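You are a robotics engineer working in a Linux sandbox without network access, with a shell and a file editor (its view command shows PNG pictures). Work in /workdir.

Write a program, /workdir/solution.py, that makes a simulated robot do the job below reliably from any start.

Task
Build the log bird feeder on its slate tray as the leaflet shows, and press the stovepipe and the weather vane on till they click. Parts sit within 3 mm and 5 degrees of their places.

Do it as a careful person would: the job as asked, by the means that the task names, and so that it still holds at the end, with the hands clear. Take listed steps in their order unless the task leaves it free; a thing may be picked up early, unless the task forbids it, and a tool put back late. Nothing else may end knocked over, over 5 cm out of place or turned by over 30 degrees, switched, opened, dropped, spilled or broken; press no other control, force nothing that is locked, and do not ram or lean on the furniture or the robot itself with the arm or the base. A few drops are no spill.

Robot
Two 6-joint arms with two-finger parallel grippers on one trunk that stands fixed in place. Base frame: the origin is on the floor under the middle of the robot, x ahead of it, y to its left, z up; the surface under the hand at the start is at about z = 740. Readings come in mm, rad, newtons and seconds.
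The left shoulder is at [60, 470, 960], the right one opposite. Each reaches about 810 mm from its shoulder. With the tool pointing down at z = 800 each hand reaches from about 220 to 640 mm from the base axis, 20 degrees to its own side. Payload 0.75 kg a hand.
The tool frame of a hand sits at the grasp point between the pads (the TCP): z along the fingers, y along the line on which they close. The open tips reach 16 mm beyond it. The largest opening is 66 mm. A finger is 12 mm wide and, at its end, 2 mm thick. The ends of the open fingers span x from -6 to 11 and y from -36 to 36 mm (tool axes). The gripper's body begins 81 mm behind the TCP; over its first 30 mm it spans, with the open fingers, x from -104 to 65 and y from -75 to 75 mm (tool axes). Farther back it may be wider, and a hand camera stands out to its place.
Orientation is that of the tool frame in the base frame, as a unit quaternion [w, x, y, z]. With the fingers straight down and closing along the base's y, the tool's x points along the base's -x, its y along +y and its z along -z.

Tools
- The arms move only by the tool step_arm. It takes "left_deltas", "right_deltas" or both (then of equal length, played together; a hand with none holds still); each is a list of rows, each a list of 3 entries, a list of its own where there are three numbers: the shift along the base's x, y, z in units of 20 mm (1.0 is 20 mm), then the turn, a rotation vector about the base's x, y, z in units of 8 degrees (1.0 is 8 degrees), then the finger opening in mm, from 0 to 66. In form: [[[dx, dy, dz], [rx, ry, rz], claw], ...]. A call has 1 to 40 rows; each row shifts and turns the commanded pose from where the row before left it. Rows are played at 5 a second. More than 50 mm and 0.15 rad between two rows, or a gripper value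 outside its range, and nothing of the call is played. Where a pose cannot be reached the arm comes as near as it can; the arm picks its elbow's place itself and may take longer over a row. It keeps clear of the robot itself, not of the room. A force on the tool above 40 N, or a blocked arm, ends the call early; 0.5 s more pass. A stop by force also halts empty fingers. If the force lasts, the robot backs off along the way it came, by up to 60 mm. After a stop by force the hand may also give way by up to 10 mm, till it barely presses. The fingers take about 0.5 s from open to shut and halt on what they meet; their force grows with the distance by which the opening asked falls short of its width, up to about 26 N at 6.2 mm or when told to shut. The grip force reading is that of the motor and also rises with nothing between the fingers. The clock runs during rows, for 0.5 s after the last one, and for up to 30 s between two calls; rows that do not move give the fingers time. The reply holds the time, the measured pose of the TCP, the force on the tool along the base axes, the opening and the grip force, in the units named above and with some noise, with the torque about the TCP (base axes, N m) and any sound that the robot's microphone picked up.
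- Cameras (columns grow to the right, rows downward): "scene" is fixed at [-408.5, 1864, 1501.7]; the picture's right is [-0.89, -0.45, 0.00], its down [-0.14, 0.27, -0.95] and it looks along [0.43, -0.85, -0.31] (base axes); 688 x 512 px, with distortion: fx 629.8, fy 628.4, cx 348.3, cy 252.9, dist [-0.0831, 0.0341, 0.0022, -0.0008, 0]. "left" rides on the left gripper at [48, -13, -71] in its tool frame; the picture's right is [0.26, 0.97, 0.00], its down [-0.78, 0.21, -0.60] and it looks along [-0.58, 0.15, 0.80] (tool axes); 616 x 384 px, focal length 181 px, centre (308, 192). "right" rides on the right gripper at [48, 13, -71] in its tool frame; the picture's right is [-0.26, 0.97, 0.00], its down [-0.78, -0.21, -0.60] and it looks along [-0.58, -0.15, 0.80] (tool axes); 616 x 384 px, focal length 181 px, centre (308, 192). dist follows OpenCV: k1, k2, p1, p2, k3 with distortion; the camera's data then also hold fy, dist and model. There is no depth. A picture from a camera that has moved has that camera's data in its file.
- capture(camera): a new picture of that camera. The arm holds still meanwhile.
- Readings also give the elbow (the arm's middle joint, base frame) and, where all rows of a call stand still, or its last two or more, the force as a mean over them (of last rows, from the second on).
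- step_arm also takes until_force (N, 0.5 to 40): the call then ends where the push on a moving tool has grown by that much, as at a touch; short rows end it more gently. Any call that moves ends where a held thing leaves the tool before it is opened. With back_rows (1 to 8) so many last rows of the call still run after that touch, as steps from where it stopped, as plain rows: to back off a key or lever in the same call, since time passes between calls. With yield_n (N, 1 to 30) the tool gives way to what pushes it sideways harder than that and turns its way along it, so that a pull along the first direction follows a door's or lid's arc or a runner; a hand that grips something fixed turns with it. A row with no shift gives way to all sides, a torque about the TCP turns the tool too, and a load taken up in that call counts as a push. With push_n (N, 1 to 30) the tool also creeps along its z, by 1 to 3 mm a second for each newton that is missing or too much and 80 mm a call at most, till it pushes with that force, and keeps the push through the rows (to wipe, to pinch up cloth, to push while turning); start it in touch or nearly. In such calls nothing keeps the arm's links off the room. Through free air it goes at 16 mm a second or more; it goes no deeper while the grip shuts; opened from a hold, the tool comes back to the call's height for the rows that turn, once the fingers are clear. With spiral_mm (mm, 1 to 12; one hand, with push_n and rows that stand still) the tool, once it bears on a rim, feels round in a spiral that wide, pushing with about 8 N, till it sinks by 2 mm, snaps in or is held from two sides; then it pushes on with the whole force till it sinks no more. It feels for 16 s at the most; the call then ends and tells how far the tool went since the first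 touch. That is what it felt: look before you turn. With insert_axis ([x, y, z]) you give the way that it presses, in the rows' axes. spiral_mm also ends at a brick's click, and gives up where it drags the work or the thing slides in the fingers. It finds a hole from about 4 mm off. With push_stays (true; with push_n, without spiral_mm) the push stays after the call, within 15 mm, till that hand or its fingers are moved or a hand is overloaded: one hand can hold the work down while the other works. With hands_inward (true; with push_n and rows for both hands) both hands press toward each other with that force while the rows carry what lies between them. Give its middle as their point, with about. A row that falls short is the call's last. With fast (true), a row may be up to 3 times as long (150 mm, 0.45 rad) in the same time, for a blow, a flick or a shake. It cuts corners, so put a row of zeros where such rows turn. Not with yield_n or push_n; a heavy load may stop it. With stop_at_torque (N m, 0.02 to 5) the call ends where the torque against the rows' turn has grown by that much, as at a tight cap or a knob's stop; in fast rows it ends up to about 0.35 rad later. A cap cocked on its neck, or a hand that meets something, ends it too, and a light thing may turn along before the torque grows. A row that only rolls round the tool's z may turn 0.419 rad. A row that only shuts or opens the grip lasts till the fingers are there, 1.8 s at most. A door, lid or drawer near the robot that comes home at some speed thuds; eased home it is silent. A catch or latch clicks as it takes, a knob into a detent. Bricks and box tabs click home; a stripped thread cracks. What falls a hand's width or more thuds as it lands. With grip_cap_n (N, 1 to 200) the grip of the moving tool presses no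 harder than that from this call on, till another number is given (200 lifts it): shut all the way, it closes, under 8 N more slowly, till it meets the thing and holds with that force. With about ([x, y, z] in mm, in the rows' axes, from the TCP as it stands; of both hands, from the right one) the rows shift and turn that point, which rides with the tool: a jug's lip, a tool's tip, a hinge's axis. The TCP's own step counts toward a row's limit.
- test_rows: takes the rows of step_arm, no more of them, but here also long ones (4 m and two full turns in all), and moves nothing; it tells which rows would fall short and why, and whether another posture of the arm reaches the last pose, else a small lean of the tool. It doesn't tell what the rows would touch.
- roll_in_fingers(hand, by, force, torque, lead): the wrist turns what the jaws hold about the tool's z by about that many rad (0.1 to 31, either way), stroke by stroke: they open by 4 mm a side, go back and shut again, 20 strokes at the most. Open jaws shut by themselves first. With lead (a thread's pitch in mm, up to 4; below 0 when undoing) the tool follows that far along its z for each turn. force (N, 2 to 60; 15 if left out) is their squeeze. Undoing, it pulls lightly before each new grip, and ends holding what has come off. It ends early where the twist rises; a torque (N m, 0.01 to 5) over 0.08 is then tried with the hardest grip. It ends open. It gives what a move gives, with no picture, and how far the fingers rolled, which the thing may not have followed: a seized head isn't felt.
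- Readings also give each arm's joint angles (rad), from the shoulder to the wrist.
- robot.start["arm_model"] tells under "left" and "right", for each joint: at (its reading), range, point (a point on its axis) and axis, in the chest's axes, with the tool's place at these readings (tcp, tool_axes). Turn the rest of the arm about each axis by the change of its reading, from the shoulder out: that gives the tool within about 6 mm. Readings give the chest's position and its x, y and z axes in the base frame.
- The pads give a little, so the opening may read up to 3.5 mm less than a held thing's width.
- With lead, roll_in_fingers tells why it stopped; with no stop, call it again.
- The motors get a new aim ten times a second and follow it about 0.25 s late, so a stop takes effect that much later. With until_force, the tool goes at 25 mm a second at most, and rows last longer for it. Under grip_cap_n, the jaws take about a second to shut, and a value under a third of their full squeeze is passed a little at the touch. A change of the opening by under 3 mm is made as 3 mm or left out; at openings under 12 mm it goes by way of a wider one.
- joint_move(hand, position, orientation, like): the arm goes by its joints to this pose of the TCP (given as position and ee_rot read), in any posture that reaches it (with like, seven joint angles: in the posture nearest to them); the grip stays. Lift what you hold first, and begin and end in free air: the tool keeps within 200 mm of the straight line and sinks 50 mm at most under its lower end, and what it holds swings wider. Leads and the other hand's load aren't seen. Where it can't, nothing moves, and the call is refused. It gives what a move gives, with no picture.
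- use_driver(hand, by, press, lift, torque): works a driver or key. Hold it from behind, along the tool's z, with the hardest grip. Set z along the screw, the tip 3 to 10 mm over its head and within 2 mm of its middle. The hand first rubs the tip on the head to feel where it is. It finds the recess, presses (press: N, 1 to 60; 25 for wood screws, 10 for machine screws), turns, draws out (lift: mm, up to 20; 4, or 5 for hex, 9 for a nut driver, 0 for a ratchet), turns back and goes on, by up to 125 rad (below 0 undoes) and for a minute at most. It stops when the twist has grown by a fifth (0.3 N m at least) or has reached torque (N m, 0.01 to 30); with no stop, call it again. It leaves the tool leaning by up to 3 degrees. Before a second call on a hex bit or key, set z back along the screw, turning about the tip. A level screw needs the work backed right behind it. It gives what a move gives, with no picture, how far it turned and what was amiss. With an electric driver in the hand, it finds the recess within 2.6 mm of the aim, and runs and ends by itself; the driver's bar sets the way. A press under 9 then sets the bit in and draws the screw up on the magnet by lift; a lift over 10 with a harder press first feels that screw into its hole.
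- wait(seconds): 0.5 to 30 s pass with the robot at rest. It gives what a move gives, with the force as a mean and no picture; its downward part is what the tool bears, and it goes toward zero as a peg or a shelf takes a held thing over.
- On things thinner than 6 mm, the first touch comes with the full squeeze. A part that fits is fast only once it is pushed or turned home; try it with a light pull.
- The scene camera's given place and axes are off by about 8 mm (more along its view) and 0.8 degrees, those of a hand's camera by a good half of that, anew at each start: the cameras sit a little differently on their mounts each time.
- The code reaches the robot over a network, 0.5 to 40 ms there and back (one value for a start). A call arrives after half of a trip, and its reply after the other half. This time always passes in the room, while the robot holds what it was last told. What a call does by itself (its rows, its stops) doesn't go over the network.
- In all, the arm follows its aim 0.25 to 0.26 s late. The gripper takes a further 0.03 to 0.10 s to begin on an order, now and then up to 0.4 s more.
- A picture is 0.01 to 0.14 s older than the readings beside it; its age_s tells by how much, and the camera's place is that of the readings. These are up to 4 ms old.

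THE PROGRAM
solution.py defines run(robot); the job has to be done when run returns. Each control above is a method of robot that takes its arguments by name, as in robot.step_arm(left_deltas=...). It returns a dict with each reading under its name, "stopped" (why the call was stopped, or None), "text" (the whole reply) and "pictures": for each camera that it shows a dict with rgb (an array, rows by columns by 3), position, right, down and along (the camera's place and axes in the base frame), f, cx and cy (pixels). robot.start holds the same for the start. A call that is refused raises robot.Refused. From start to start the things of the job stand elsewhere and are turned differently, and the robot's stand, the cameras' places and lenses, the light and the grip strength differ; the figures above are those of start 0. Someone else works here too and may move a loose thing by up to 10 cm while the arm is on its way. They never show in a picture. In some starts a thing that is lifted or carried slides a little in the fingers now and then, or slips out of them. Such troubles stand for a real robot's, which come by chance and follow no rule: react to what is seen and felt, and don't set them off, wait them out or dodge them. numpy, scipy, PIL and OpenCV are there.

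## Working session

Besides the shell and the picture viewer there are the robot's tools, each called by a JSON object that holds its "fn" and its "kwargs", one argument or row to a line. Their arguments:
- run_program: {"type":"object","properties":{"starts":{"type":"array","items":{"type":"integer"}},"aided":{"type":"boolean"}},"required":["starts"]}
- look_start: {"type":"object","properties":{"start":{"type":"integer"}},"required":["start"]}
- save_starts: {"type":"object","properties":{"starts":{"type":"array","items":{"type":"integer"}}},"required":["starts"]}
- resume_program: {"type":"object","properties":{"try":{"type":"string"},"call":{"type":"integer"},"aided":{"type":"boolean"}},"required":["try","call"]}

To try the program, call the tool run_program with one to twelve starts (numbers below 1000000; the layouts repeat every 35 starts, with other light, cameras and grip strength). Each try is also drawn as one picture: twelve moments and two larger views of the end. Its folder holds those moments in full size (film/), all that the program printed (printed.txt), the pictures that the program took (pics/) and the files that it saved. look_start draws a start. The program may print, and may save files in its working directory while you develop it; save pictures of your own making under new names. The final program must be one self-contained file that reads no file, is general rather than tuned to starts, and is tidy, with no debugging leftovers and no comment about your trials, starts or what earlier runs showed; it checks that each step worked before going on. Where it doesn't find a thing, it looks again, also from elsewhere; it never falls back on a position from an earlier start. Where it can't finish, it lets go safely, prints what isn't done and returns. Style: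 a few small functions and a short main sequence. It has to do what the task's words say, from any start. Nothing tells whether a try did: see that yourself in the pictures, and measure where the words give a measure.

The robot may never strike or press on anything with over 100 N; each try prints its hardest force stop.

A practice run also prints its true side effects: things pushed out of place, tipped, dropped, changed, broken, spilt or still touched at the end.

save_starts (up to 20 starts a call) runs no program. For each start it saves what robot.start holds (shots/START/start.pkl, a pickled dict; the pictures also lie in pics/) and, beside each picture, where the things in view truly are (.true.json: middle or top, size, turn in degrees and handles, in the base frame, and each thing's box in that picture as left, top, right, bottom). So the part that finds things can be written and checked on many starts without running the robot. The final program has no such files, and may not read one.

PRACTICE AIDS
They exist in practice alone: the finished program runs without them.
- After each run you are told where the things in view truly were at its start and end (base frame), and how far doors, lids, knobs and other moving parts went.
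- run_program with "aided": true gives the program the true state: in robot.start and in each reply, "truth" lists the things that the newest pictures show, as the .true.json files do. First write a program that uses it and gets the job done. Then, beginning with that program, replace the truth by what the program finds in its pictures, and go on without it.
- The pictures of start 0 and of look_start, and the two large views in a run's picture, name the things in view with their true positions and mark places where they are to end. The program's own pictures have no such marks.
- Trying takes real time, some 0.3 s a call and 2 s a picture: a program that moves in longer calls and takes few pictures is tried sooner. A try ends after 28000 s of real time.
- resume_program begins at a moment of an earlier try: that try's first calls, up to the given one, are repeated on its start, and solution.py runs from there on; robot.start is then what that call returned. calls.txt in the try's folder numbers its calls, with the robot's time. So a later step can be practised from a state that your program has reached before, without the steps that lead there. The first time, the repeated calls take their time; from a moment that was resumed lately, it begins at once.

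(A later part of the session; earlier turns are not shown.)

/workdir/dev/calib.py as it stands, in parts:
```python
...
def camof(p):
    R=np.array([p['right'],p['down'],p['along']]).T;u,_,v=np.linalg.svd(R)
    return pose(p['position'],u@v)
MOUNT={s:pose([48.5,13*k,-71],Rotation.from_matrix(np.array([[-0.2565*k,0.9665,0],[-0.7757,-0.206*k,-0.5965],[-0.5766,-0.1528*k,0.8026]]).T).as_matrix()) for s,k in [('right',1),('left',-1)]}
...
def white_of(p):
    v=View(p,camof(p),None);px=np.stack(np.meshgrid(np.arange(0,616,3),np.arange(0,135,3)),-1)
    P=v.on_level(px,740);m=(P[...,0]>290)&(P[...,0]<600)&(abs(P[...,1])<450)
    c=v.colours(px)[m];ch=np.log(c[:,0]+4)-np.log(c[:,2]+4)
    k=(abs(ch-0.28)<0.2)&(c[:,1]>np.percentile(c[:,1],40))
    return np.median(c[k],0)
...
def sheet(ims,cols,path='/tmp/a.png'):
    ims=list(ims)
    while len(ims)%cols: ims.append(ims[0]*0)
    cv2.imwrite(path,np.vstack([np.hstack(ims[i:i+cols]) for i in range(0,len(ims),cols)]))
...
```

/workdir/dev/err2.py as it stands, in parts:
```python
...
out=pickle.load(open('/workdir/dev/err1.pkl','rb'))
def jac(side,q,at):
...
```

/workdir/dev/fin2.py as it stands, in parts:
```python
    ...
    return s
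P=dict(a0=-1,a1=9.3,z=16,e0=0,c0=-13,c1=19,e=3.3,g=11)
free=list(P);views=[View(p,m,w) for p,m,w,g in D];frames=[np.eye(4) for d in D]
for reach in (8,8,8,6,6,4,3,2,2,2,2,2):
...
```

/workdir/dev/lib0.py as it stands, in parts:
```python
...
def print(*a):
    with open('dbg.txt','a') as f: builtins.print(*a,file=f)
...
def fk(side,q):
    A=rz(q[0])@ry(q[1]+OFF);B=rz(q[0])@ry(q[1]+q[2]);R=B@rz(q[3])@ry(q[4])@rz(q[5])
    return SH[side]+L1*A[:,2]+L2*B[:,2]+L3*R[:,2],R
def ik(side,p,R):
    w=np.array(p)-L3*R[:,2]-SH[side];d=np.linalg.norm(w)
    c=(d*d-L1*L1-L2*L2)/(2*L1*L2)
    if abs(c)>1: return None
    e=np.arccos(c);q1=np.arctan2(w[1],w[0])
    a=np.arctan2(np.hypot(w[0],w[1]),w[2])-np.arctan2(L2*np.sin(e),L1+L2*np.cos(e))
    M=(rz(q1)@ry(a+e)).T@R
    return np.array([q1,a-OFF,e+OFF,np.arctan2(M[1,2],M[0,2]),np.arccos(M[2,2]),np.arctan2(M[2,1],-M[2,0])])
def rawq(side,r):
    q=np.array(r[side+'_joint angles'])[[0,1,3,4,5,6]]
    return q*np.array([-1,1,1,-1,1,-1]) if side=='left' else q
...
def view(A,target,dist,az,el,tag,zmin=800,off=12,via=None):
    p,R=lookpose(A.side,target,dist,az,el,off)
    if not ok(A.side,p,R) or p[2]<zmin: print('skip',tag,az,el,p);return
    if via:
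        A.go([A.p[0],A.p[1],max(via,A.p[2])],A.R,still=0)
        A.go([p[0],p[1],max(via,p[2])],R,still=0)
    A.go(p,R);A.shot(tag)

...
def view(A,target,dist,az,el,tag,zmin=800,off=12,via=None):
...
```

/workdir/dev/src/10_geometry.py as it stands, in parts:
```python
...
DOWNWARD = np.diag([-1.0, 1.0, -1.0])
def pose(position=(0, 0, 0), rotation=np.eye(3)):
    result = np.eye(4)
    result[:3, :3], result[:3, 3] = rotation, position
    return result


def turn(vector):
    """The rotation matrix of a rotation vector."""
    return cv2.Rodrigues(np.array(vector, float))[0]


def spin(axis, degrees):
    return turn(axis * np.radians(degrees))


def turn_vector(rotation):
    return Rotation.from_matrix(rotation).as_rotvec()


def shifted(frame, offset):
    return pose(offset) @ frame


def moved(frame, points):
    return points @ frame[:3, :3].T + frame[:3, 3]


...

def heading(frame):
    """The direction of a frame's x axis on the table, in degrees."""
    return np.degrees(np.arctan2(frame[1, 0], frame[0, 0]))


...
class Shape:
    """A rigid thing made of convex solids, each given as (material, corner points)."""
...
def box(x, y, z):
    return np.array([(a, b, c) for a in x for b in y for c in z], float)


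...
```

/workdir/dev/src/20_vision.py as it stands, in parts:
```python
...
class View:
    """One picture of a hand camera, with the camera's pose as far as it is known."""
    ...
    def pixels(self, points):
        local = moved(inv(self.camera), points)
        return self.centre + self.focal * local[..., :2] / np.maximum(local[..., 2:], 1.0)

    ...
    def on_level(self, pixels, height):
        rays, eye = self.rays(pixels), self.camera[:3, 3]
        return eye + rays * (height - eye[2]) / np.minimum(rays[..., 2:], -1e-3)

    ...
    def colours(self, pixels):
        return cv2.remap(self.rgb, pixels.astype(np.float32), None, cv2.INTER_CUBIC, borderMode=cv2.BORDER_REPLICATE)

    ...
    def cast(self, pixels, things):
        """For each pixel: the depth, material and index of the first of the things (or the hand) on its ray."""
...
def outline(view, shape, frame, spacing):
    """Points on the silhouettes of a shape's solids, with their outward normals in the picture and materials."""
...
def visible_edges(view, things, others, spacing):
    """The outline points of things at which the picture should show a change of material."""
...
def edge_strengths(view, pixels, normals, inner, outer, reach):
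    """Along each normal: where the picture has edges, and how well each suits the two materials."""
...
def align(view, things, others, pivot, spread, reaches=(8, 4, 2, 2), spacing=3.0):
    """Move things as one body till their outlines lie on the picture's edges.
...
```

```bash
cd /workdir/dev; sed -i "s/free=list(P);/free=[k for k in P if k!='z'];/; s/c1=19,e=3.3,g=11/c1=17,e=3.3,g=17/" fin2.py; python fin2.py | tail -2 | cut -c 300-; cat > fin3.py <<'EOF'
exec(open('/workdir/dev/calib.py').read())
def finger_solids(side):
    sections = [(16, -0.8, 9.2, 0.1, 1.6), (-20, -13.2, 17, 3.3, 17), (-46, -22, 23, 5.5, 29), (-58, -23, 25, 6, 30), (-81, -23, 21, 6, 25)]
    rings = [box((x0, x1), (side * y0, side * y1), (z,)) for z, x0, x1, y0, y1 in sections]
    return rings
def fingers(gap,a,b):
    return Shape([('finger',np.vstack(finger_solids(k)[a:b])+(0,k*gap/2,0)) for k in (1,-1)])
def find_mount(pic,side,gap,white):
    tips,rest=fingers(gap,0,2),fingers(gap,1,5);best=None
    for along in (0,-10,10,20):
        cam=MOUNT[side]@pose([0,0,along]);v=View(pic,cam,white)
        m,f=align(v,[(tips,np.eye(4))],[(rest,np.eye(4))],cam,np.array([5,5,10,.4,.4,.4]),(30,16,8,4,2),spacing=2)
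        if best is None or f>best[0]: best=(f,inv(m)@cam,along)
    return best
if __name__=='__main__':
    import glob,time
    ims=[];R=[];t0=time.time()
    for d in sorted(glob.glob('/workdir/shots/*'),key=lambda s:int(s.split('/')[-1])):
        st=pickle.load(open(d+'/start.pkl','rb'))
        for side in ('left','right'):
            p=st['pictures'][side];w=white_of(p);f,cam,a=find_mount(p,side,st[side+'_finger_gap'],w);e=inv(MOUNT[side])@cam
            R.append(np.r_[f,e[:3,3],np.degrees(turn_vector(e[:3,:3]))])
            if f<.8 or d.split('/')[-1] in ('0','190'): print(d,side,a,R[-1],cam[:3,3]-MOUNT[side][:3,3])
            if d.endswith('/190') and side=='right': m190=cam
    R=np.array(R);print(R.mean(0),R.std(0),R.min(0),R.max(0),(time.time()-t0)/len(R))
    L=pickle.load(open('/workdir/runs/008_start190/log.pkl','rb'))
    D=pickle.load(open('fin_med.pkl','rb'))
    todo=[(L[i]['pic'],m190,L[i]['read']['right_finger_gap']) for i in (34,36,37)]+[(D[i][0],find_mount(D[i][0],['left','right'][i%2],66,D[i][2])[1],66) for i in (0,2,4)]
    for p,cam,g in todo:
        im=np.clip((p['rgb'][...,::-1]/255.)**0.6*350,0,255).astype(np.uint8);k=1.25;im=cv2.resize(im,None,fx=k,fy=k);v=View(p,cam,None)
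        px=np.stack(np.meshgrid(np.arange(616.),np.arange(384.)),-1).reshape(-1,2)
        m=(v.cast(px,[(fingers(g,0,2),np.eye(4)),(fingers(g,1,5),np.eye(4))])[2]>=0).reshape(384,616).astype(np.uint8)
        cv2.drawContours(im,cv2.findContours(cv2.resize(m,None,fx=k,fy=k),0,1)[0],-1,(0,255,0));ims.append(im[100:][::-1,::-1])
    sheet(ims,2)
EOF
python fin3.py
```

```text
   -1.32] | {'a0': -0.84, 'a1': 9.13, 'z': 16.0, 'e0': 0.08, 'c0': -13.48, 'c1': 16.52, 'e': 3.45, 'g': 16.87}

/workdir/shots/0 left -10 [ 0.83 -3.09 -3.77 -4.62  0.04  0.04 -0.18] [ 4.8  -4.47 -1.46]
/workdir/shots/0 right 0 [ 0.84 -1.86 -0.91  8.47 -0.13 -0.17  0.46] [-3.7  -2.91  7.34]
/workdir/shots/2 right 20 [ 0.67 -4.66 -1.48 10.57 -0.17  0.35  0.34] [-3.75 -5.81  9.37]
/workdir/shots/20 right 0 [ 0.77  3.12 -2.14  0.03 -0.46  0.36 -0.6 ] [0.84 3.45 1.3 ]
/workdir/shots/190 left 0 [ 0.96  1.01  0.77  2.06 -0.59  0.04 -0.58] [-1.52  1.45  1.19]
/workdir/shots/190 right 0 [ 0.99 -1.18 -2.    5.07 -0.21 -0.21  0.08] [-1.07 -1.51  5.27]
[ 0.93 -0.08 -0.87  0.59 -0.37 -0.   -0.01] [0.05 2.62 2.61 5.23 0.26 0.2  0.33] [  0.67  -5.49  -7.47 -10.41  -1.09  -0.45  -0.75] [ 1.    7.37  4.71 11.12  0.34  0.57  0.89] 0.07381205226099768
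```

View /tmp/a.png

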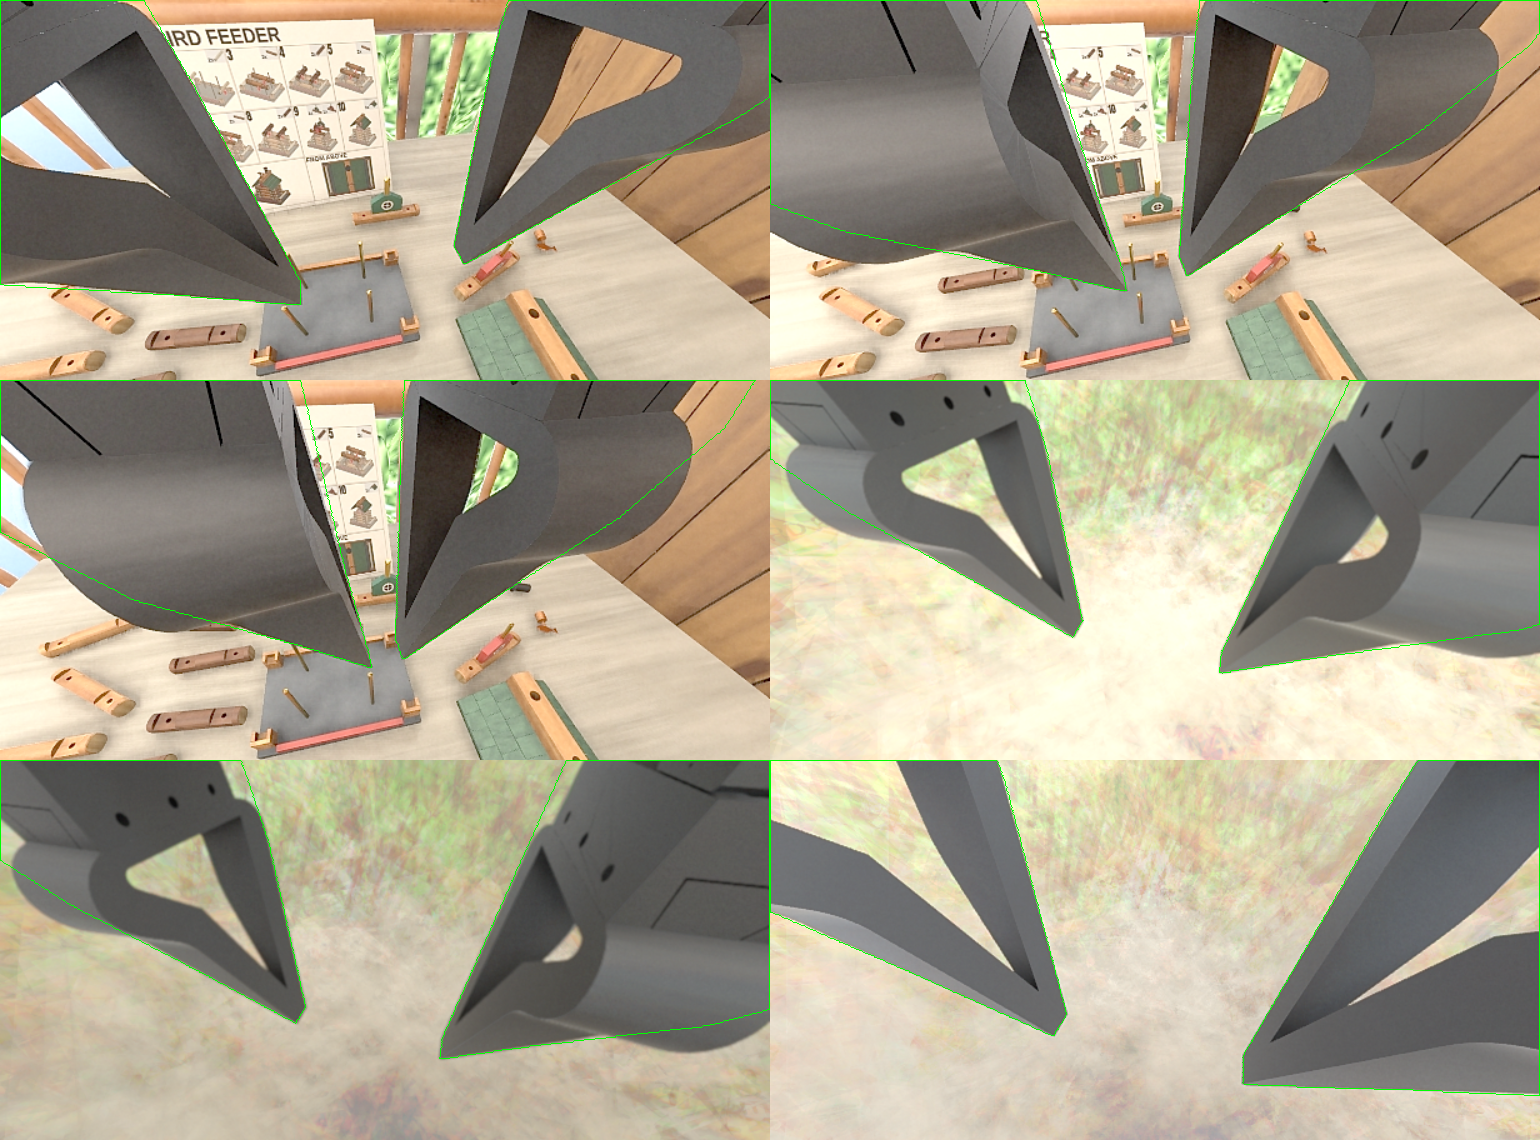

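```bash
cd /workdir/dev; cat > fric.py <<'EOF'
exec(open('/workdir/dev/err2.py').read().split('for s in out:')[0])
import glob
C=[]
for d in glob.glob('/workdir/shots/*'):
    st=pickle.load(open(d+'/start.pkl','rb'));C.append(np.r_[st['chest position'],np.ravel(st['chest axes'])[[1,2,5]],st['left_position'],st['right_position']])
C=np.array(C);print(C.min(0),C.max(0))
for s in out:
  for side in ('left','right'):
    D=[o for o in out[s] if o['side']==side]
    U=np.array([o['u'] for o in D]);dU=U-np.array([o['u0'] for o in D]);Q=np.array([lib0.rawq(side,o['r']) for o in D]);E=(Q-U)*1000
    T=np.array([jac(side,q,np.zeros(3))[1] for q in U])
    print(s,side)
    for j in range(6):
        k=abs(dU[:,j])>0.05;sg=np.sign(dU[k,j]);A=np.column_stack([sg*0+1,-sg]);x=np.linalg.lstsq(A,E[k,j],rcond=None)[0];r=E[k,j]-A@x
        B=np.column_stack([A,T[k,j]-T[k,j].mean(),-sg*(abs(T[k,j])-abs(T[k,j]).mean())]);y=np.linalg.lstsq(B,E[k,j],rcond=None)[0];r2=E[k,j]-B@y
        print('  ',j,x,round(r.std(),1),'|',y,round(r2.std(),1),'T',round(T[k,j].mean(),2),round(T[k,j].std(),2))
EOF
python fric.py
```

```text
[  -0.2   -0.2  959.7   -0.     0.     0.   266.7   51.9  984.6  275.3 -281.7  953.4] [   0.2    0.3  960.2    0.     0.     0.   437.2  403.2 1085.6  421.3   -4.3 1079.2]
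0 left
   0 [0.75 2.44] 7.0 | [0.75 2.44 0.   0.  ] 7.0 T 0.0 0.0
   1 [13.96 13.08] 13.5 | [15.02 16.13  4.39  1.53] 12.1 T 7.24 1.53
   2 [-10.2   -1.64] 26.9 | [-10.21  -1.37 -15.54  -2.04] 26.6 T 4.04 0.26
   3 [0.38 6.97] 17.3 | [ 0.02  3.86 14.74  6.49] 16.8 T 0.13 0.33
   4 [21.26 -0.56] 24.8 | [17.4  -1.05 15.74 92.08] 21.7 T 0.15 0.19
   5 [-4.15 -3.28] 18.5 | [-4.15 -3.28  0.    0.  ] 18.5 T -0.0 0.0
0 right
   0 [2.1  2.47] 8.0 | [2.1  2.47 0.   0.  ] 8.0 T 0.0 0.0
   1 [12.15  8.47] 18.2 | [11.95 16.78  6.11 -0.58] 14.9 T 7.68 2.22
   2 [-20.16  -3.31] 27.3 | [-22.77  -3.66   8.45  50.14] 25.7 T 4.12 0.19
   3 [-4.02 -0.76] 27.7 | [ -4.41  -7.61  59.77 -33.81] 24.1 T -0.04 0.29
   4 [26.76  0.44] 28.1 | [23.77  0.14 -3.26 46.21] 27.2 T 0.21 0.19
   5 [ 3.21 -7.26] 23.9 | [ 3.21 -7.26  0.    0.  ] 23.9 T 0.0 0.0
37 left
   0 [0.1  2.09] 5.5 | [0.1  2.09 0.   0.  ] 5.5 T 0.0 0.0
   1 [16.42 13.55] 11.4 | [17.76 16.61  4.41  1.93] 9.5 T 7.24 1.53
   2 [-10.55  -0.99] 21.9 | [-10.57  -0.82 -10.07  -1.05] 21.7 T 4.04 0.26
   3 [0.68 6.66] 15.6 | [ 0.28  3.4  15.43  7.2 ] 15.0 T 0.13 0.33
   4 [18.84  0.74] 21.1 | [15.56  0.29 13.82 78.14] 18.4 T 0.15 0.19
   5 [-5.27 -2.66] 16.6 | [-5.27 -2.66  0.    0.  ] 16.6 T -0.0 0.0
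37 right
   0 [0.15 2.02] 8.2 | [0.15 2.02 0.   0.  ] 8.2 T 0.0 0.0
   1 [7.1  9.75] 15.6 | [ 7.02 16.41  4.89 -0.41] 13.1 T 7.68 2.22
   2 [-9.04  0.96] 24.4 | [-11.51   1.14  -1.86  47.23] 22.9 T 4.12 0.19
   3 [-1.04 -0.32] 26.0 | [ -1.38  -6.07  50.19 -31.74] 23.4 T -0.04 0.29
   4 [22.52  2.84] 25.9 | [19.63  2.11  3.5  43.4 ] 24.9 T 0.21 0.19
   5 [-0.95 -6.49] 21.5 | [-0.95 -6.49  0.    0.  ] 21.5 T 0.0 0.0
52 left
   0 [0.61 2.52] 6.5 | [0.61 2.52 0.   0.  ] 6.5 T 0.0 0.0
   1 [14.54 13.35] 13.9 | [15.85 16.7   4.81  1.89] 12.2 T 7.24 1.53
   2 [-15.31  -5.82] 26.4 | [-15.34  -5.58 -14.03  -0.27] 26.2 T 4.04 0.26
   3 [0.45 8.05] 18.6 | [ 0.29  4.39 17.31  2.94] 18.0 T 0.13 0.33
   4 [25.07 -1.68] 24.2 | [21.15 -2.05 13.32 93.14] 21.0 T 0.15 0.19
   5 [-5.02  0.38] 19.9 | [-5.02  0.38  0.   -0.  ] 19.9 T -0.0 0.0
52 right
   0 [1.82 2.27] 6.1 | [1.82 2.27 0.   0.  ] 6.1 T 0.0 0.0
   1 [16.22 11.41] 15.0 | [17.31 18.27  4.98  0.44] 12.1 T 7.68 2.22
   2 [-14.86  -1.22] 21.3 | [-15.96  -1.85  12.87  21.48] 20.8 T 4.12 0.19
   3 [-4.48 -1.13] 21.9 | [ -4.79  -6.54  47.15 -31.01] 19.1 T -0.04 0.29
   4 [19.42 -1.14] 21.0 | [17.96 -0.79 -8.95 23.89] 20.7 T 0.21 0.19
   5 [ 2.71 -7.56] 16.8 | [ 2.71 -7.56  0.    0.  ] 16.8 T 0.0 0.0
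```

```bash
cd /workdir/dev; cat > fric.py <<'EOF'
exec(open('/workdir/dev/err2.py').read().split('for s in out:')[0])
from scipy.optimize import least_squares
for s in out:
  for side in ('left','right'):
    D=[o for o in out[s] if o['side']==side]
    U0=np.array([o['u'] for o in D]);dU=U0-np.array([o['u0'] for o in D]);Q=np.array([lib0.rawq(side,o['r']) for o in D])
    T=np.array([jac(side,q,np.zeros(3))[1] for q in U0]);P=[lib0.fk(side,u) for u in U0];sg=np.sign(dU);k=abs(dU)>0.06
    def res(x):
        U=np.array([lib0.ik(side,p+x[:3],R@turn(x[3:6]/1000)) for p,R in P])
        return ((Q-U)*1000-(x[6:12]*T-sg*(x[12:18]+x[18:24]*abs(T))))*k
    r=least_squares(lambda x:np.r_[res(x).ravel(),x[6:]*.3],np.zeros(24),loss='soft_l1',f_scale=3);x=r.x
    print(s,side,'cmd',x[:3],x[3:6],'sag',x[6:12],'band',x[12:18],x[18:24],'rms',res(x).std(0))
EOF
python fric.py; python - <<'EOF'
import pickle
for s in (0,2,17):
    st=pickle.load(open(f'/workdir/shots/{s}/start.pkl','rb'));print([st[k] for k in ('left_position','left_ee_rot','right_position','right_ee_rot')])
print(st['arm_model']['right'])
EOF
```

```text
0 left cmd [-0.58  0.86  7.42] [ 14.18 -12.62   0.36] sag [ 0.    3.28  1.21  8.2   3.82 -0.  ] band [3.14 8.25 5.99 1.69 1.67 2.22] [-0.    1.55  0.31  2.56  0.18  0.  ] rms [1.88 2.74 4.66 2.46 2.98 4.32]
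0 right cmd [-1.25  0.39 10.54] [-20.92 -13.04  -1.54] sag [ 0.    2.98  1.21  9.11  6.62 -0.  ] band [ 2.61 13.71 -2.88  2.3   4.19  4.35] [0.   0.79 2.48 0.24 0.88 0.  ] rms [1.9  3.67 6.01 3.77 4.82 5.45]
37 left cmd [-0.21  0.36  6.29] [ 10.76 -11.52  -0.58] sag [-0.    3.28  1.07  7.76  2.34  0.  ] band [2.46 5.81 4.85 2.   2.98 2.67] [-0.    1.81  0.32  1.37 -0.97  0.  ] rms [1.4  2.63 4.86 2.3  3.84 4.31]
37 right cmd [-1.69 -1.35 10.43] [-21.27  -8.88  -1.5 ] sag [0.   3.15 1.04 9.27 2.98 0.  ] band [ 3.59 15.24 -5.2   3.55  3.03  3.93] [ 0.    0.6   2.94 -3.44  1.96  0.  ] rms [1.51 2.89 5.05 2.65 3.82 4.38]
52 left cmd [-1.17  1.66  8.87] [ 14.38 -12.36  -0.06] sag [-0.    3.85 -0.3   7.64  3.95 -0.  ] band [ 3.4   7.44  2.57  2.8  -0.14  5.18] [0.   1.73 0.11 0.05 2.78 0.  ] rms [2.86 3.75 5.5  4.15 4.28 4.97]
52 right cmd [-0.04  0.78  7.33] [-14.21 -12.39  -0.88] sag [-0.    2.75  1.83  6.45  3.69  0.  ] band [1.82 9.93 4.39 2.57 3.92 3.15] [ 0.    1.4   0.54 -3.22 -4.42  0.  ] rms [2.42 3.93 7.07 1.98 4.42 4.07]
[[304.1, 182.3, 1071.4], [-0.004, 0.0, 1.0, 0.005], [346.3, -73.1, 1001.0], [-0.004, -0.001, 1.0, -0.005]]
[[341.2, 242.8, 1085.6], [-0.004, 0.001, 1.0, 0.003], [351.6, -40.1, 989.2], [-0.004, -0.001, 1.0, -0.005]]
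[[270.9, 104.2, 1071.2], [-0.003, 0.001, 1.0, 0.004], [313.3, -166.2, 1070.2], [-0.002, 0.0, 1.0, -0.004]]
{'at': [0.87738, 0.13107, 0.0, 1.37131, -0.00227, 1.64969, 0.87563], 'range': [[-3.05433, 3.05433], [-1.81514, 1.22173], [0.0, 0.0], [0.03491, 3.10669], [-3.05433, 3.05433], [-1.8326, 2.19911], [-3.05433, 3.05433]], 'point': [[60.0, -470.0, -48.1], [60.0, -470.0, 0.0], [60.0, -470.0, 0.0], [122.8, -394.4, 289.6], [250.3, -241.0, 303.3], [314.1, -164.2, 310.1], [313.6, -165.2, 205.4]], 'axis': [[0.0, 0.0, 1.0], [-0.7691, 0.6391, 0.0], [0.0, 0.0, 0.0], [-0.7691, 0.6391, 0.0], [0.6376, 0.7673, 0.0683], [-0.769, 0.6392, -0.0023], [-0.005, -0.0095, -0.9999]], 'slides': [False, False, False, False, False, False, False], 'tcp': [313.2, -166.1, 110.4], 'tool_axes': [[-1.0, -0.0008, 0.0042], [-0.0009, 1.0, -0.0095], [-0.0042, -0.0095, -0.9999]]}
```

```bash
cd /workdir/dev; cat > body.py <<'EOF'
from fin3 import *
import glob
for side in ('left','right'):
    M=[]
    for d in glob.glob('/workdir/shots/*'):
        st=pickle.load(open(d+'/start.pkl','rb'));tool=pose(st[side+'_position'],Rotation.from_quat(np.roll(st[side+'_ee_rot'],-1)).as_matrix());M.append(inv(tool)@camof(st['pictures'][side]))
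    M=np.mean(M,0);np.set_printoptions(precision=4);print(M[:3],np.degrees(turn_vector(M[:3,:3]@MOUNT[side][:3,:3].T)),turn_vector(M[:3,:3]))
L=pickle.load(open('/workdir/runs/009_start190/log.pkl','rb'));ims=[]
st=pickle.load(open('/workdir/shots/190/start.pkl','rb'));w=white_of(st['pictures']['right']);m=find_mount(st['pictures']['right'],'right',66,w)[1]
for l in L[:5]:
    o=l['other'];T=pose(o['left_position'],Rotation.from_quat(np.roll(o['left_ee_rot'],-1)).as_matrix());v=View(l['pic'],camof(l['pic'])@inv(MOUNT['right'])@m,w)
    g=o['left_finger_gap'];mo,f=align(v,[(fingers(g,0,2),T)],[(fingers(g,1,5),T)],T,np.array([10,10,10,2,2,2.]),(20,12,6,3,2),spacing=1.5);T=mo@T;print(f)
    k=3;im=cv2.resize(np.clip((l['pic']['rgb'][...,::-1]/255.)**0.6*330,0,255).astype(np.uint8),None,fx=k,fy=k,interpolation=cv2.INTER_CUBIC)
    for B,c in [(box((-104,65),(-75,75),(-111,-81)),(0,255,0))]:
        px=((v.pixels(moved(T,B))+.5)*k).astype(int)
        for i in range(8):
            for j in range(i):
                if bin(i^j).count('1')==1: cv2.line(im,px[i],px[j],c,1)
    for p in v.pixels(outline(v,fingers(g,0,5),T,3)[0]): cv2.circle(im,((p+.5)*k).astype(int),1,(0,255,255),-1)
    for p,c in [((0,0,-200),(255,0,0)),((48.5,-13,-71),(0,0,255)),((0,0,-81),(255,0,255))]: cv2.circle(im,((v.pixels(moved(T,np.array(p)))+.5)*k).astype(int),4,c,-1)
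    ims.append(im[0:180*k,190*k:440*k][::-1,::-1])
sheet(ims,2)
EOF
python body.py
```

```text
[[  0.2561  -0.776   -0.5765  48.064 ]
 [  0.9667   0.2053   0.1531 -12.8739]
 [ -0.0004  -0.5964   0.8027 -71.1758]] [-0.0291  0.0139  0.0246] [-0.5438 -0.4179  1.2643]
[[ -0.2563  -0.7759  -0.5765  48.1024]
 [  0.9666  -0.2056  -0.153   12.7041]
 [  0.0002  -0.5964   0.8027 -70.7873]] [ 0.0165  0.0103 -0.0134] [-0.4478 -0.5823  1.7595]
0.5763433742770446
0.6641108710891495
0.5029332997251555
0.39679556157535656
0.7113442472733805
```

View /tmp/a.png

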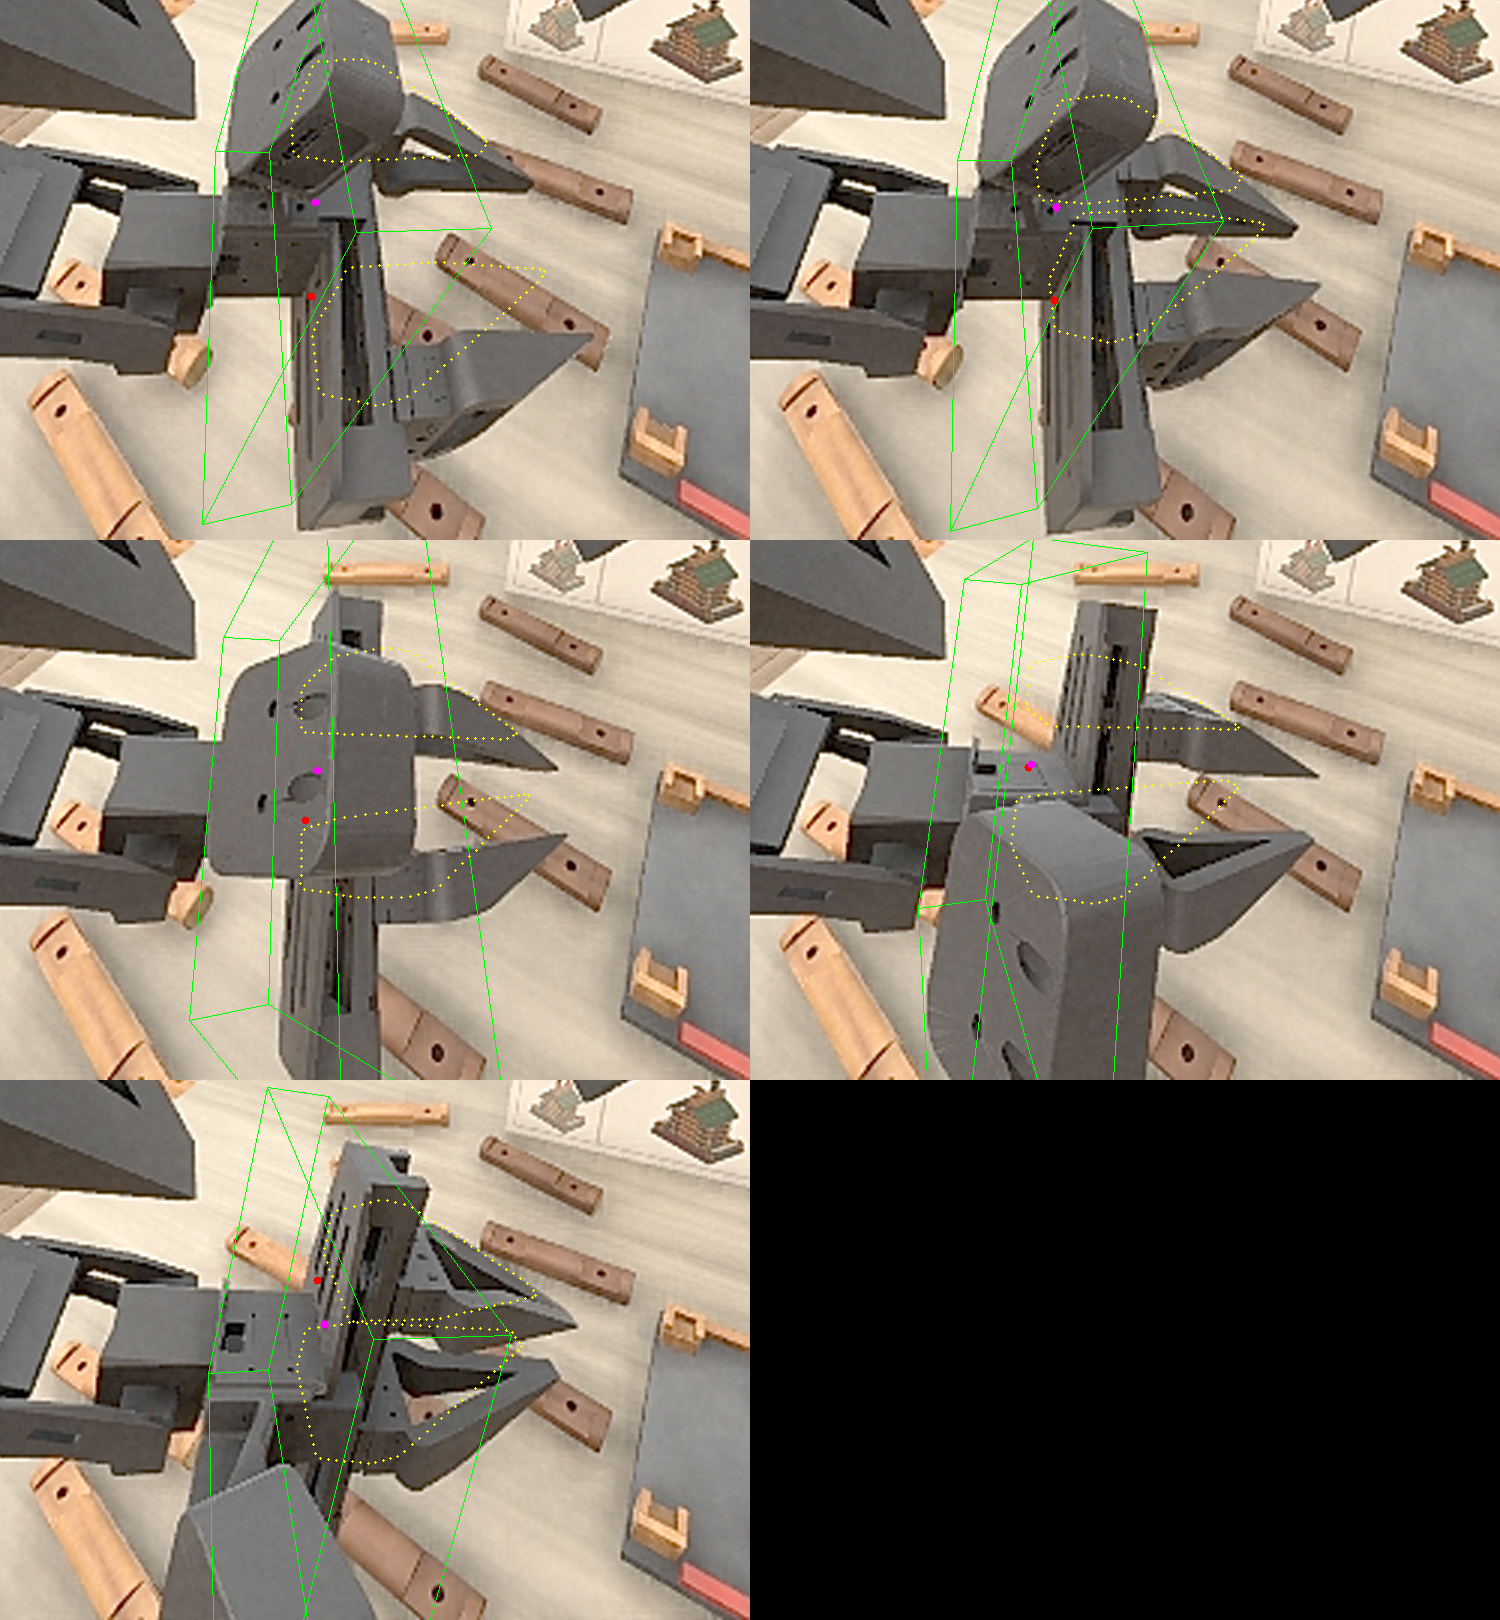

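```bash
cd /workdir/dev; cat > src/30_arm.py <<'EOF'
# ---------------------------------------------------------------- the arms

SIGN = {'left': 1, 'right': -1}
UPPER_ARM, FOREARM, HAND, CRANK = 305.84, 300.0, 199.72, 0.19607
FINGER = [(16, -0.8, 9.2, 0.1, 1.6), (-20, -13.5, 16.5, 3.4, 17), (-43, -21, 25.5, 5.3, 29),
          (-53, -23, 29, 6, 30), (-65, -23, 27, 6, 30), (-81, -23, 21, 6, 25)]


def finger_solids(gap, first, last):
    """Both fingers between two of their sections, each given as z and its ranges in x and y."""
    points = np.vstack([box((x0, x1), (y0, y1), (z,)) for z, x0, x1, y0, y1 in FINGER[first:last + 1]])
    return [('finger', (points + (0, gap / 2, 0)) * (1, side, 1)) for side in (1, -1)]


def nominal_mount(side):
    k = -SIGN[side]
    axes = [[-0.2562 * k, 0.9666, 0], [-0.776, -0.2055 * k, -0.5964], [-0.5765, -0.153 * k, 0.8027]]
    return pose((48.1, 12.8 * k, -71), Rotation.from_matrix(np.transpose(axes)).as_matrix())


def camera_pose(picture):
    axes = np.transpose([picture['right'], picture['down'], picture['along']])
    return pose(picture['position'], Rotation.from_matrix(axes).as_matrix())


def shoulder(side):
    return np.array([60.0, 470 * SIGN[side], 960])


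def forward(side, q):
    upper = turn(Z * q[0]) @ turn(Y * (q[1] + CRANK))
    fore = turn(Z * q[0]) @ turn(Y * (q[1] + q[2]))
    hand = fore @ turn(Z * q[3]) @ turn(Y * q[4]) @ turn(Z * q[5])
    return pose(shoulder(side) + UPPER_ARM * upper[:, 2] + FOREARM * fore[:, 2] + HAND * hand[:, 2], hand)


def inverse(side, tools):
    """The joint angles for one or many tool poses; the arm is stretched where they are too far."""
    x, y, z = np.moveaxis(tools[..., :3, 3] - HAND * tools[..., :3, 2] - shoulder(side), -1, 0)
    bend = np.arccos(((x * x + y * y + z * z - UPPER_ARM ** 2 - FOREARM ** 2) / (2 * UPPER_ARM * FOREARM)).clip(-1, 1))
    waist = np.arctan2(y, x)
    lift = np.arctan2(np.hypot(x, y), z) - np.arctan2(FOREARM * np.sin(bend), UPPER_ARM + FOREARM * np.cos(bend))
    fore = Rotation.from_euler('ZY', np.stack([waist, lift + bend], axis=-1).reshape(-1, 2)).as_matrix()
    wrist = fore.reshape(*waist.shape, 3, 3).swapaxes(-1, -2) @ tools[..., :3, :3]
    return np.stack([waist, lift - CRANK, bend + CRANK, np.arctan2(wrist[..., 1, 2], wrist[..., 0, 2]),
                     np.arccos(wrist[..., 2, 2].clip(-1, 1)), np.arctan2(wrist[..., 2, 1], -wrist[..., 2, 0])], axis=-1)


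def friction(q):
    """How far each joint sags from its command, and the half width of its dead band."""
    load = 7.2 * np.sin(q[1] + CRANK) + 4.0 * np.sin(q[1] + q[2])
    return np.array([0, 3.2 * load, 5, 0, 1, 0]) / 1000, np.array([3, 8 + 1.5 * load, 5.5, 2.5, 3, 3.5]) / 1000


class Arm:
    """One arm with its camera. Its poses are true ones: the readings, corrected by what the camera has seen."""

    def __init__(self, robot, side):
        self.robot, self.side = robot, side
        self.offsets, self.correction, self.mount = np.zeros(6), np.eye(4), nominal_mount(side)
        self.opening, self.white = 66.0, None
        self.note(robot.start)
        self.aim, self.slack, self.drift = self.read - friction(self.read)[0] / 2, np.zeros(6), np.zeros(6)

    def note(self, reply):
        self.reply = reply
        self.read = np.array(reply[self.side + '_joint angles'])[[0, 1, 3, 4, 5, 6]]
        self.read[[0, 3, 5]] *= -SIGN[self.side]
        self.gap = reply[self.side + '_finger_gap']

    @property
    def tool(self):
        return self.correction @ forward(self.side, self.read + self.offsets)

    def joints(self, tools):
        """The readings at which the tool truly has these poses."""
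        return inverse(self.side, inv(self.correction) @ tools) - self.offsets

    def play(self, aims, opening=None, rests=1, **options):
        """Send joint aims as rows, and learn from where the joints come to rest."""
        self.opening = self.opening if opening is None else opening
        aims = [self.aim, *aims]
        aims += aims[-1:] * rests
        rows = []
        for start, end in zip(aims, aims[1:]):
            first, last = forward(self.side, start), forward(self.side, end)
            count = int(max(norm(last[:3, 3] - first[:3, 3]) / 40, norm(turn_vector(last[:3, :3] @ first[:3, :3].T)) / 0.13)) + 1
            poses = [forward(self.side, q) for q in np.linspace(start, end, count + 1)]
            rows += [[((b[:3, 3] - a[:3, 3]) / 20).tolist(), (np.degrees(turn_vector(b[:3, :3] @ a[:3, :3].T)) / 8).tolist(),
                      float(self.opening)] for a, b in zip(poses, poses[1:])]
        for first in range(0, len(rows), 40):
            self.note(self.robot.step_arm(**{self.side + '_deltas': rows[first:first + 40]}, **options))
            if self.reply['stopped']:
                break
        self.aim = aims[-1]
        return self.reply['stopped']

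    def follow(self, path, **options):
        """Take the joints along a path of readings, leading each by its sag and its dead band."""
        aims, last = [], self.read.copy()
        for q in path:
            moving = abs(q - last) > 0.0015
            self.slack[moving], last[moving] = np.sign(q - last)[moving], q[moving]
            sag, band = friction(q)
            aims.append(q - sag - self.drift + self.slack * band)
        stopped = self.play(aims, **options)
        return stopped

    def swing(self, goal, **options):
        """Move straight in joint space."""
        start, end = self.read, self.joints(goal)
        span = norm(goal[:3, 3] - self.tool[:3, 3])
        return self.follow(np.linspace(start, end, int(max(span / 30, abs(end - start).max() / 0.13)) + 2)[1:], **options)

    def glide(self, *goals, step=12, **options):
        """Move the tool in straight lines, by about step millimetres a row."""
        poses = [self.tool]
        for goal in goals:
            poses += list(between(poses[-1], goal, step))
        return self.follow(self.joints(np.array(poses[1:])), **options)

    def grip(self, opening, **options):
        return self.play([], opening, rests=4, **options)

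    def look(self):
        picture = self.robot.capture(camera=self.side)['pictures'][self.side]
        self.read = inverse(self.side, camera_pose(picture) @ inv(nominal_mount(self.side)))
        fingers = Shape(finger_solids(self.gap, 0, 1) + finger_solids(self.gap, 1, 5))
        return View(picture, self.tool @ self.mount, self.white, [(fingers, inv(self.mount))])

    def find_mount(self, picture):
        """Find where the camera sits on the hand from the outline of the fingertips."""
        tips, roots = ([(Shape(finger_solids(self.gap, *span)), np.eye(4))] for span in ((0, 1), (1, 5)))
        best = 0.0
        for along in (0, -10, 10, 20):
            camera = nominal_mount(self.side) @ pose((0, 0, along))
            motion, found = align(View(picture, camera, self.white), tips, roots, camera,
                                  (5, 5, 10, 0.15, 0.15, 0.3), (30, 16, 8, 4, 2), spacing=2)
            if found > best:
                best, self.mount = found, inv(motion) @ camera
        return best > 0.6
EOF
cat >> src/10_geometry.py <<'EOF'
EOF
python - <<'EOF'
s=open('/workdir/dev/src/10_geometry.py').read()
s=s.replace('''def heading(frame):''','''def between(start, end, step):
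    """Poses on the straight way from start to end, about step millimetres apart; a radian counts as 150."""
    shift, twist = end[:3, 3] - start[:3, 3], turn_vector(end[:3, :3] @ start[:3, :3].T)
    shares = np.linspace(0, 1, int(max(norm(shift), 150 * norm(twist)) / step) + 2)[1:]
    return np.array([pose(start[:3, 3] + share * shift, turn(share * twist) @ start[:3, :3]) for share in shares])


def heading(frame):''')
open('/workdir/dev/src/10_geometry.py','w').write(s)
EOF
cat > dev.py <<'EOF'
import pickle,sys,glob,time,builtins,os
for _f in sorted(glob.glob('/workdir/dev/src/*.py')): exec(compile(open(_f).read(),_f,'exec'))
np.set_printoptions(precision=2,suppress=True,linewidth=220)
LOG=[]
def dbg(*a):
    with open('dbg.txt','a') as f: builtins.print(*a,file=f)
def draw(view,things,others=(),s=2,roi=(108,0,508,260),gain=1.5,text=''):
    im=cv2.resize(np.clip(view.rgb[...,::-1]*gain,0,255).astype(np.uint8),None,fx=s,fy=s,interpolation=cv2.INTER_CUBIC)
    if things:
      points,normals,inner,outer,weight,*_=visible_edges(view,things,others,3.0)
      px=view.pixels(points)
      if len(px):
        off,st=edge_strengths(view,px,normals,inner,outer,2)
        good=((st>0.12)&(abs(off)<1.2)).any(1)
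        for p,g in zip(px,good): cv2.circle(im,tuple(((p+.5)*s*16-8).astype(int)),14,(0,255,0) if g else (255,0,255),-1,cv2.LINE_AA,4)
    im=np.ascontiguousarray(im[int(roi[1]*s):int(roi[3]*s),int(roi[0]*s):int(roi[2]*s)][::-1,::-1]);cv2.putText(im,text,(5,18),0,.55,(0,255,255),1,cv2.LINE_AA);return im
def sheet(ims,cols,path='/tmp/a.png'):
    ims=list(ims)
    while len(ims)%cols: ims.append(ims[0]*0)
    cv2.imwrite(path,np.vstack([np.hstack(ims[i:i+cols]) for i in range(0,len(ims),cols)]))
def white_of(p):
    v=View(p,camera_pose(p),None);px=np.stack(np.meshgrid(np.arange(0,616,3),np.arange(0,135,3)),-1)
    P=v.on_level(px,740);m=(P[...,0]>290)&(P[...,0]<600)&(abs(P[...,1])<450)
    c=v.colours(px)[m];ch=np.log(c[:,0]+4)-np.log(c[:,2]+4)
    k=(abs(ch-0.28)<0.2)&(c[:,1]>np.percentile(c[:,1],40))
    return np.median(c[k],0)
def diff(a,b):
    "a relative to b, world axes"
    return np.r_[a[:3,3]-b[:3,3],np.degrees(turn_vector(a[:3,:3]@b[:3,:3].T))]
def rel(a,b):
    d=inv(b)@a;return np.r_[d[:3,3],np.degrees(turn_vector(d[:3,:3]))]
def truth_things(T):
    return [(t['name'].replace('birch ',''),pose(t['centre'][:2]+[746 if 'perch' in t['name'] else 752],spin(Z,t['yaw']))) for t in T if 'roof' not in t['name']]
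def all_truth(s):
    import json;T={}
    for f in glob.glob(f'/workdir/shots/{s%35}/pics/*.true.json'):
        for t in json.load(open(f))['things']: T[t['name'],tuple(t['centre'])]=t
    return truth_things(T.values())
EOF
cat > ../solution.py <<'EOF'
import sys; sys.path.insert(0,'/workdir/dev')
from dev import *
def grasp(s,pitch,roll,flip=0,depth=7):
    R=spin(Z,flip)@spin(X,roll)@spin(Y,pitch)@DOWNWARD
    return pose(np.array([s,0,0])+spin(Z,flip)@spin(X,roll)@(-Z*depth)-R@[4,0,16],R)
def run(robot):
    A=Arm(robot,'left');A.white=white_of(robot.start['pictures']['left']);dbg(A.find_mount(robot.start['pictures']['left']))
    A.offsets=np.radians([-0.28,0.36,-0.49,1.38,0.56,-1.6]);ims=[]
    T=all_truth(0);things=[(SHAPES[n],f) for n,f in T]
    i=[k for k,(n,f) in enumerate(T) if abs(f[0,3]-319)<2 and abs(f[1,3]-80)<2][0];sh,F=things.pop(i)
    if F[1,0]<0: F=F@pose(rotation=spin(Z,180))
    def go(kind,*g,**kw):
        st=getattr(A,kind)(*g,**kw);dbg('  ',kind,st,diff(A.tool,g[-1]),'q',np.round((A.read-A.joints(g[-1]))*1000).astype(int),A.reply['left_force'],A.gap,A.reply['left_finger_force'],[k for k in A.reply if 'sound' in k or 'reach' in k])
    for pitch,roll,s in [(0,0,0),(30,0,0),(0,20,0),(0,-20,0),(20,-35,0),(20,0,35)]:
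        dbg('trial',pitch,roll,s)
        G=grasp(s,pitch,roll);go('swing',shifted(F@G@pose((0,0,-50)),(0,0,15)),opening=45,rests=2)
        v=A.look();m,f=align(v,[(sh,F)],things,F,(5,5,2,.5,.5,3),(12,8,4,2,2));F=m@F;dbg('  seen',f,F[:3,3],heading(F));ims.append(draw(v,[(sh,F)],things,s=1.25))
        go('glide',F@G,rests=2);v=A.look();m,f=align(v,[(sh,F)],things,F,(3,3,3,1,1,2),(6,4,2,2));dbg('  before',f,rel(inv(A.tool)@m@F,inv(G)));H=inv(A.tool)@m@F
        A.grip(0);go('glide',shifted(A.tool,(0,0,50)),rests=2)
        v=A.look();W=A.tool@H;m,f=align(v,[(sh,W)],things,W,(3,3,3,10,5,3),(12,8,4,2,2));dbg('  held',f,rel(inv(A.tool)@m@W,inv(G)),'gap',A.gap);ims.append(draw(v,[(sh,m@W)],things,s=1.25));H=inv(A.tool)@m@W
        robot.wait(seconds=5);v=A.look();W=A.tool@H;m,f=align(v,[(sh,W)],things,W,(3,3,3,10,5,3),(4,2,2));dbg('  later',f,rel(inv(A.tool)@m@W,inv(G)))
        go('glide',shifted(F,(0,0,.5))@inv(H),rests=2,step=8);A.grip(45);go('glide',shifted(F@G@pose((0,0,-50)),(0,0,15)))
    sheet(ims,3,'a.png')
    g=A.tool;r=robot.joint_move(hand='left',position=forward('left',A.aim)[:3,3].tolist(),orientation=np.roll(Rotation.from_matrix(forward('left',A.aim)[:3,:3]).as_quat(),1).tolist());dbg(r['text']);A.note(r);dbg(diff(A.tool,g))
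    go('glide',shifted(g,(0,0,40)));go('glide',g);go('glide',shifted(g,(0,0,40)));go('glide',g)
EOF
```

```text
(no output)
```

{"fn": "run_program", "kwargs": {
  "starts": [0]
}}

```text
start 0: the program ran to its end; ended at 159 s after 80 calls; force stops 0; side effects: none; picture: runs/012_start0/film.png
truly, at the start (base frame, mm): birch perch middle [348.0, -11.0, 746.0], turned -175.0 degrees; birch perch middle [645.0, -123.0, 746.0], turned -91.0 degrees; long log middle [316.0, 353.0, 752.0], turned -72.0 degrees; long log middle [388.0, 350.0, 752.0], turned -94.0 degrees; short log middle [340.0, 234.0, 752.0], turned 178.0 degrees; short log middle [319.0, 80.0, 752.0], turned 108.0 degrees; long log middle [437.0, 363.0, 752.0], turned -95.0 degrees; long log middle [491.0, 365.0, 752.0], turned -92.0 degrees; short log middle [436.0, 204.0, 752.0], turned -90.0 degrees; short log middle [518.0, 217.0, 752.0], turned -47.0 degrees; long log middle [562.0, 489.0, 752.0], turned -159.0 degrees; long log middle [657.0, 404.0, 752.0], turned -3.0 degrees; short log middle [647.0, 322.0, 752.0], turned -179.0 degrees; short log middle [634.0, 120.0, 752.0], turned 101.0 degrees; red gable middle [504.0, -202.0, 789.0], turned -83.0 degrees; green gable middle [593.0, -194.0, 789.0], turned -91.0 degrees
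truly, at the end (base frame, mm): birch perch middle [348.0, -11.0, 746.0], turned -175.0 degrees; birch perch middle [645.0, -123.0, 746.0], turned -91.0 degrees; long log middle [316.0, 353.0, 752.0], turned -72.0 degrees; long log middle [388.0, 350.0, 752.0], turned -94.0 degrees; short log middle [340.0, 234.0, 752.0], turned 178.0 degrees; short log middle [320.0, 75.0, 752.0], turned 110.0 degrees; long log middle [437.0, 363.0, 752.0], turned -95.0 degrees; long log middle [491.0, 365.0, 752.0], turned -92.0 degrees; short log middle [436.0, 204.0, 752.0], turned -90.0 degrees; short log middle [518.0, 217.0, 752.0], turned -47.0 degrees; long log middle [562.0, 489.0, 752.0], turned -159.0 degrees; long log middle [657.0, 404.0, 752.0], turned -3.0 degrees; short log middle [647.0, 322.0, 752.0], turned -179.0 degrees; short log middle [634.0, 120.0, 752.0], turned 101.0 degrees; red gable middle [504.0, -202.0, 789.0], turned -83.0 degrees; green gable middle [593.0, -194.0, 789.0], turned -91.0 degrees
```

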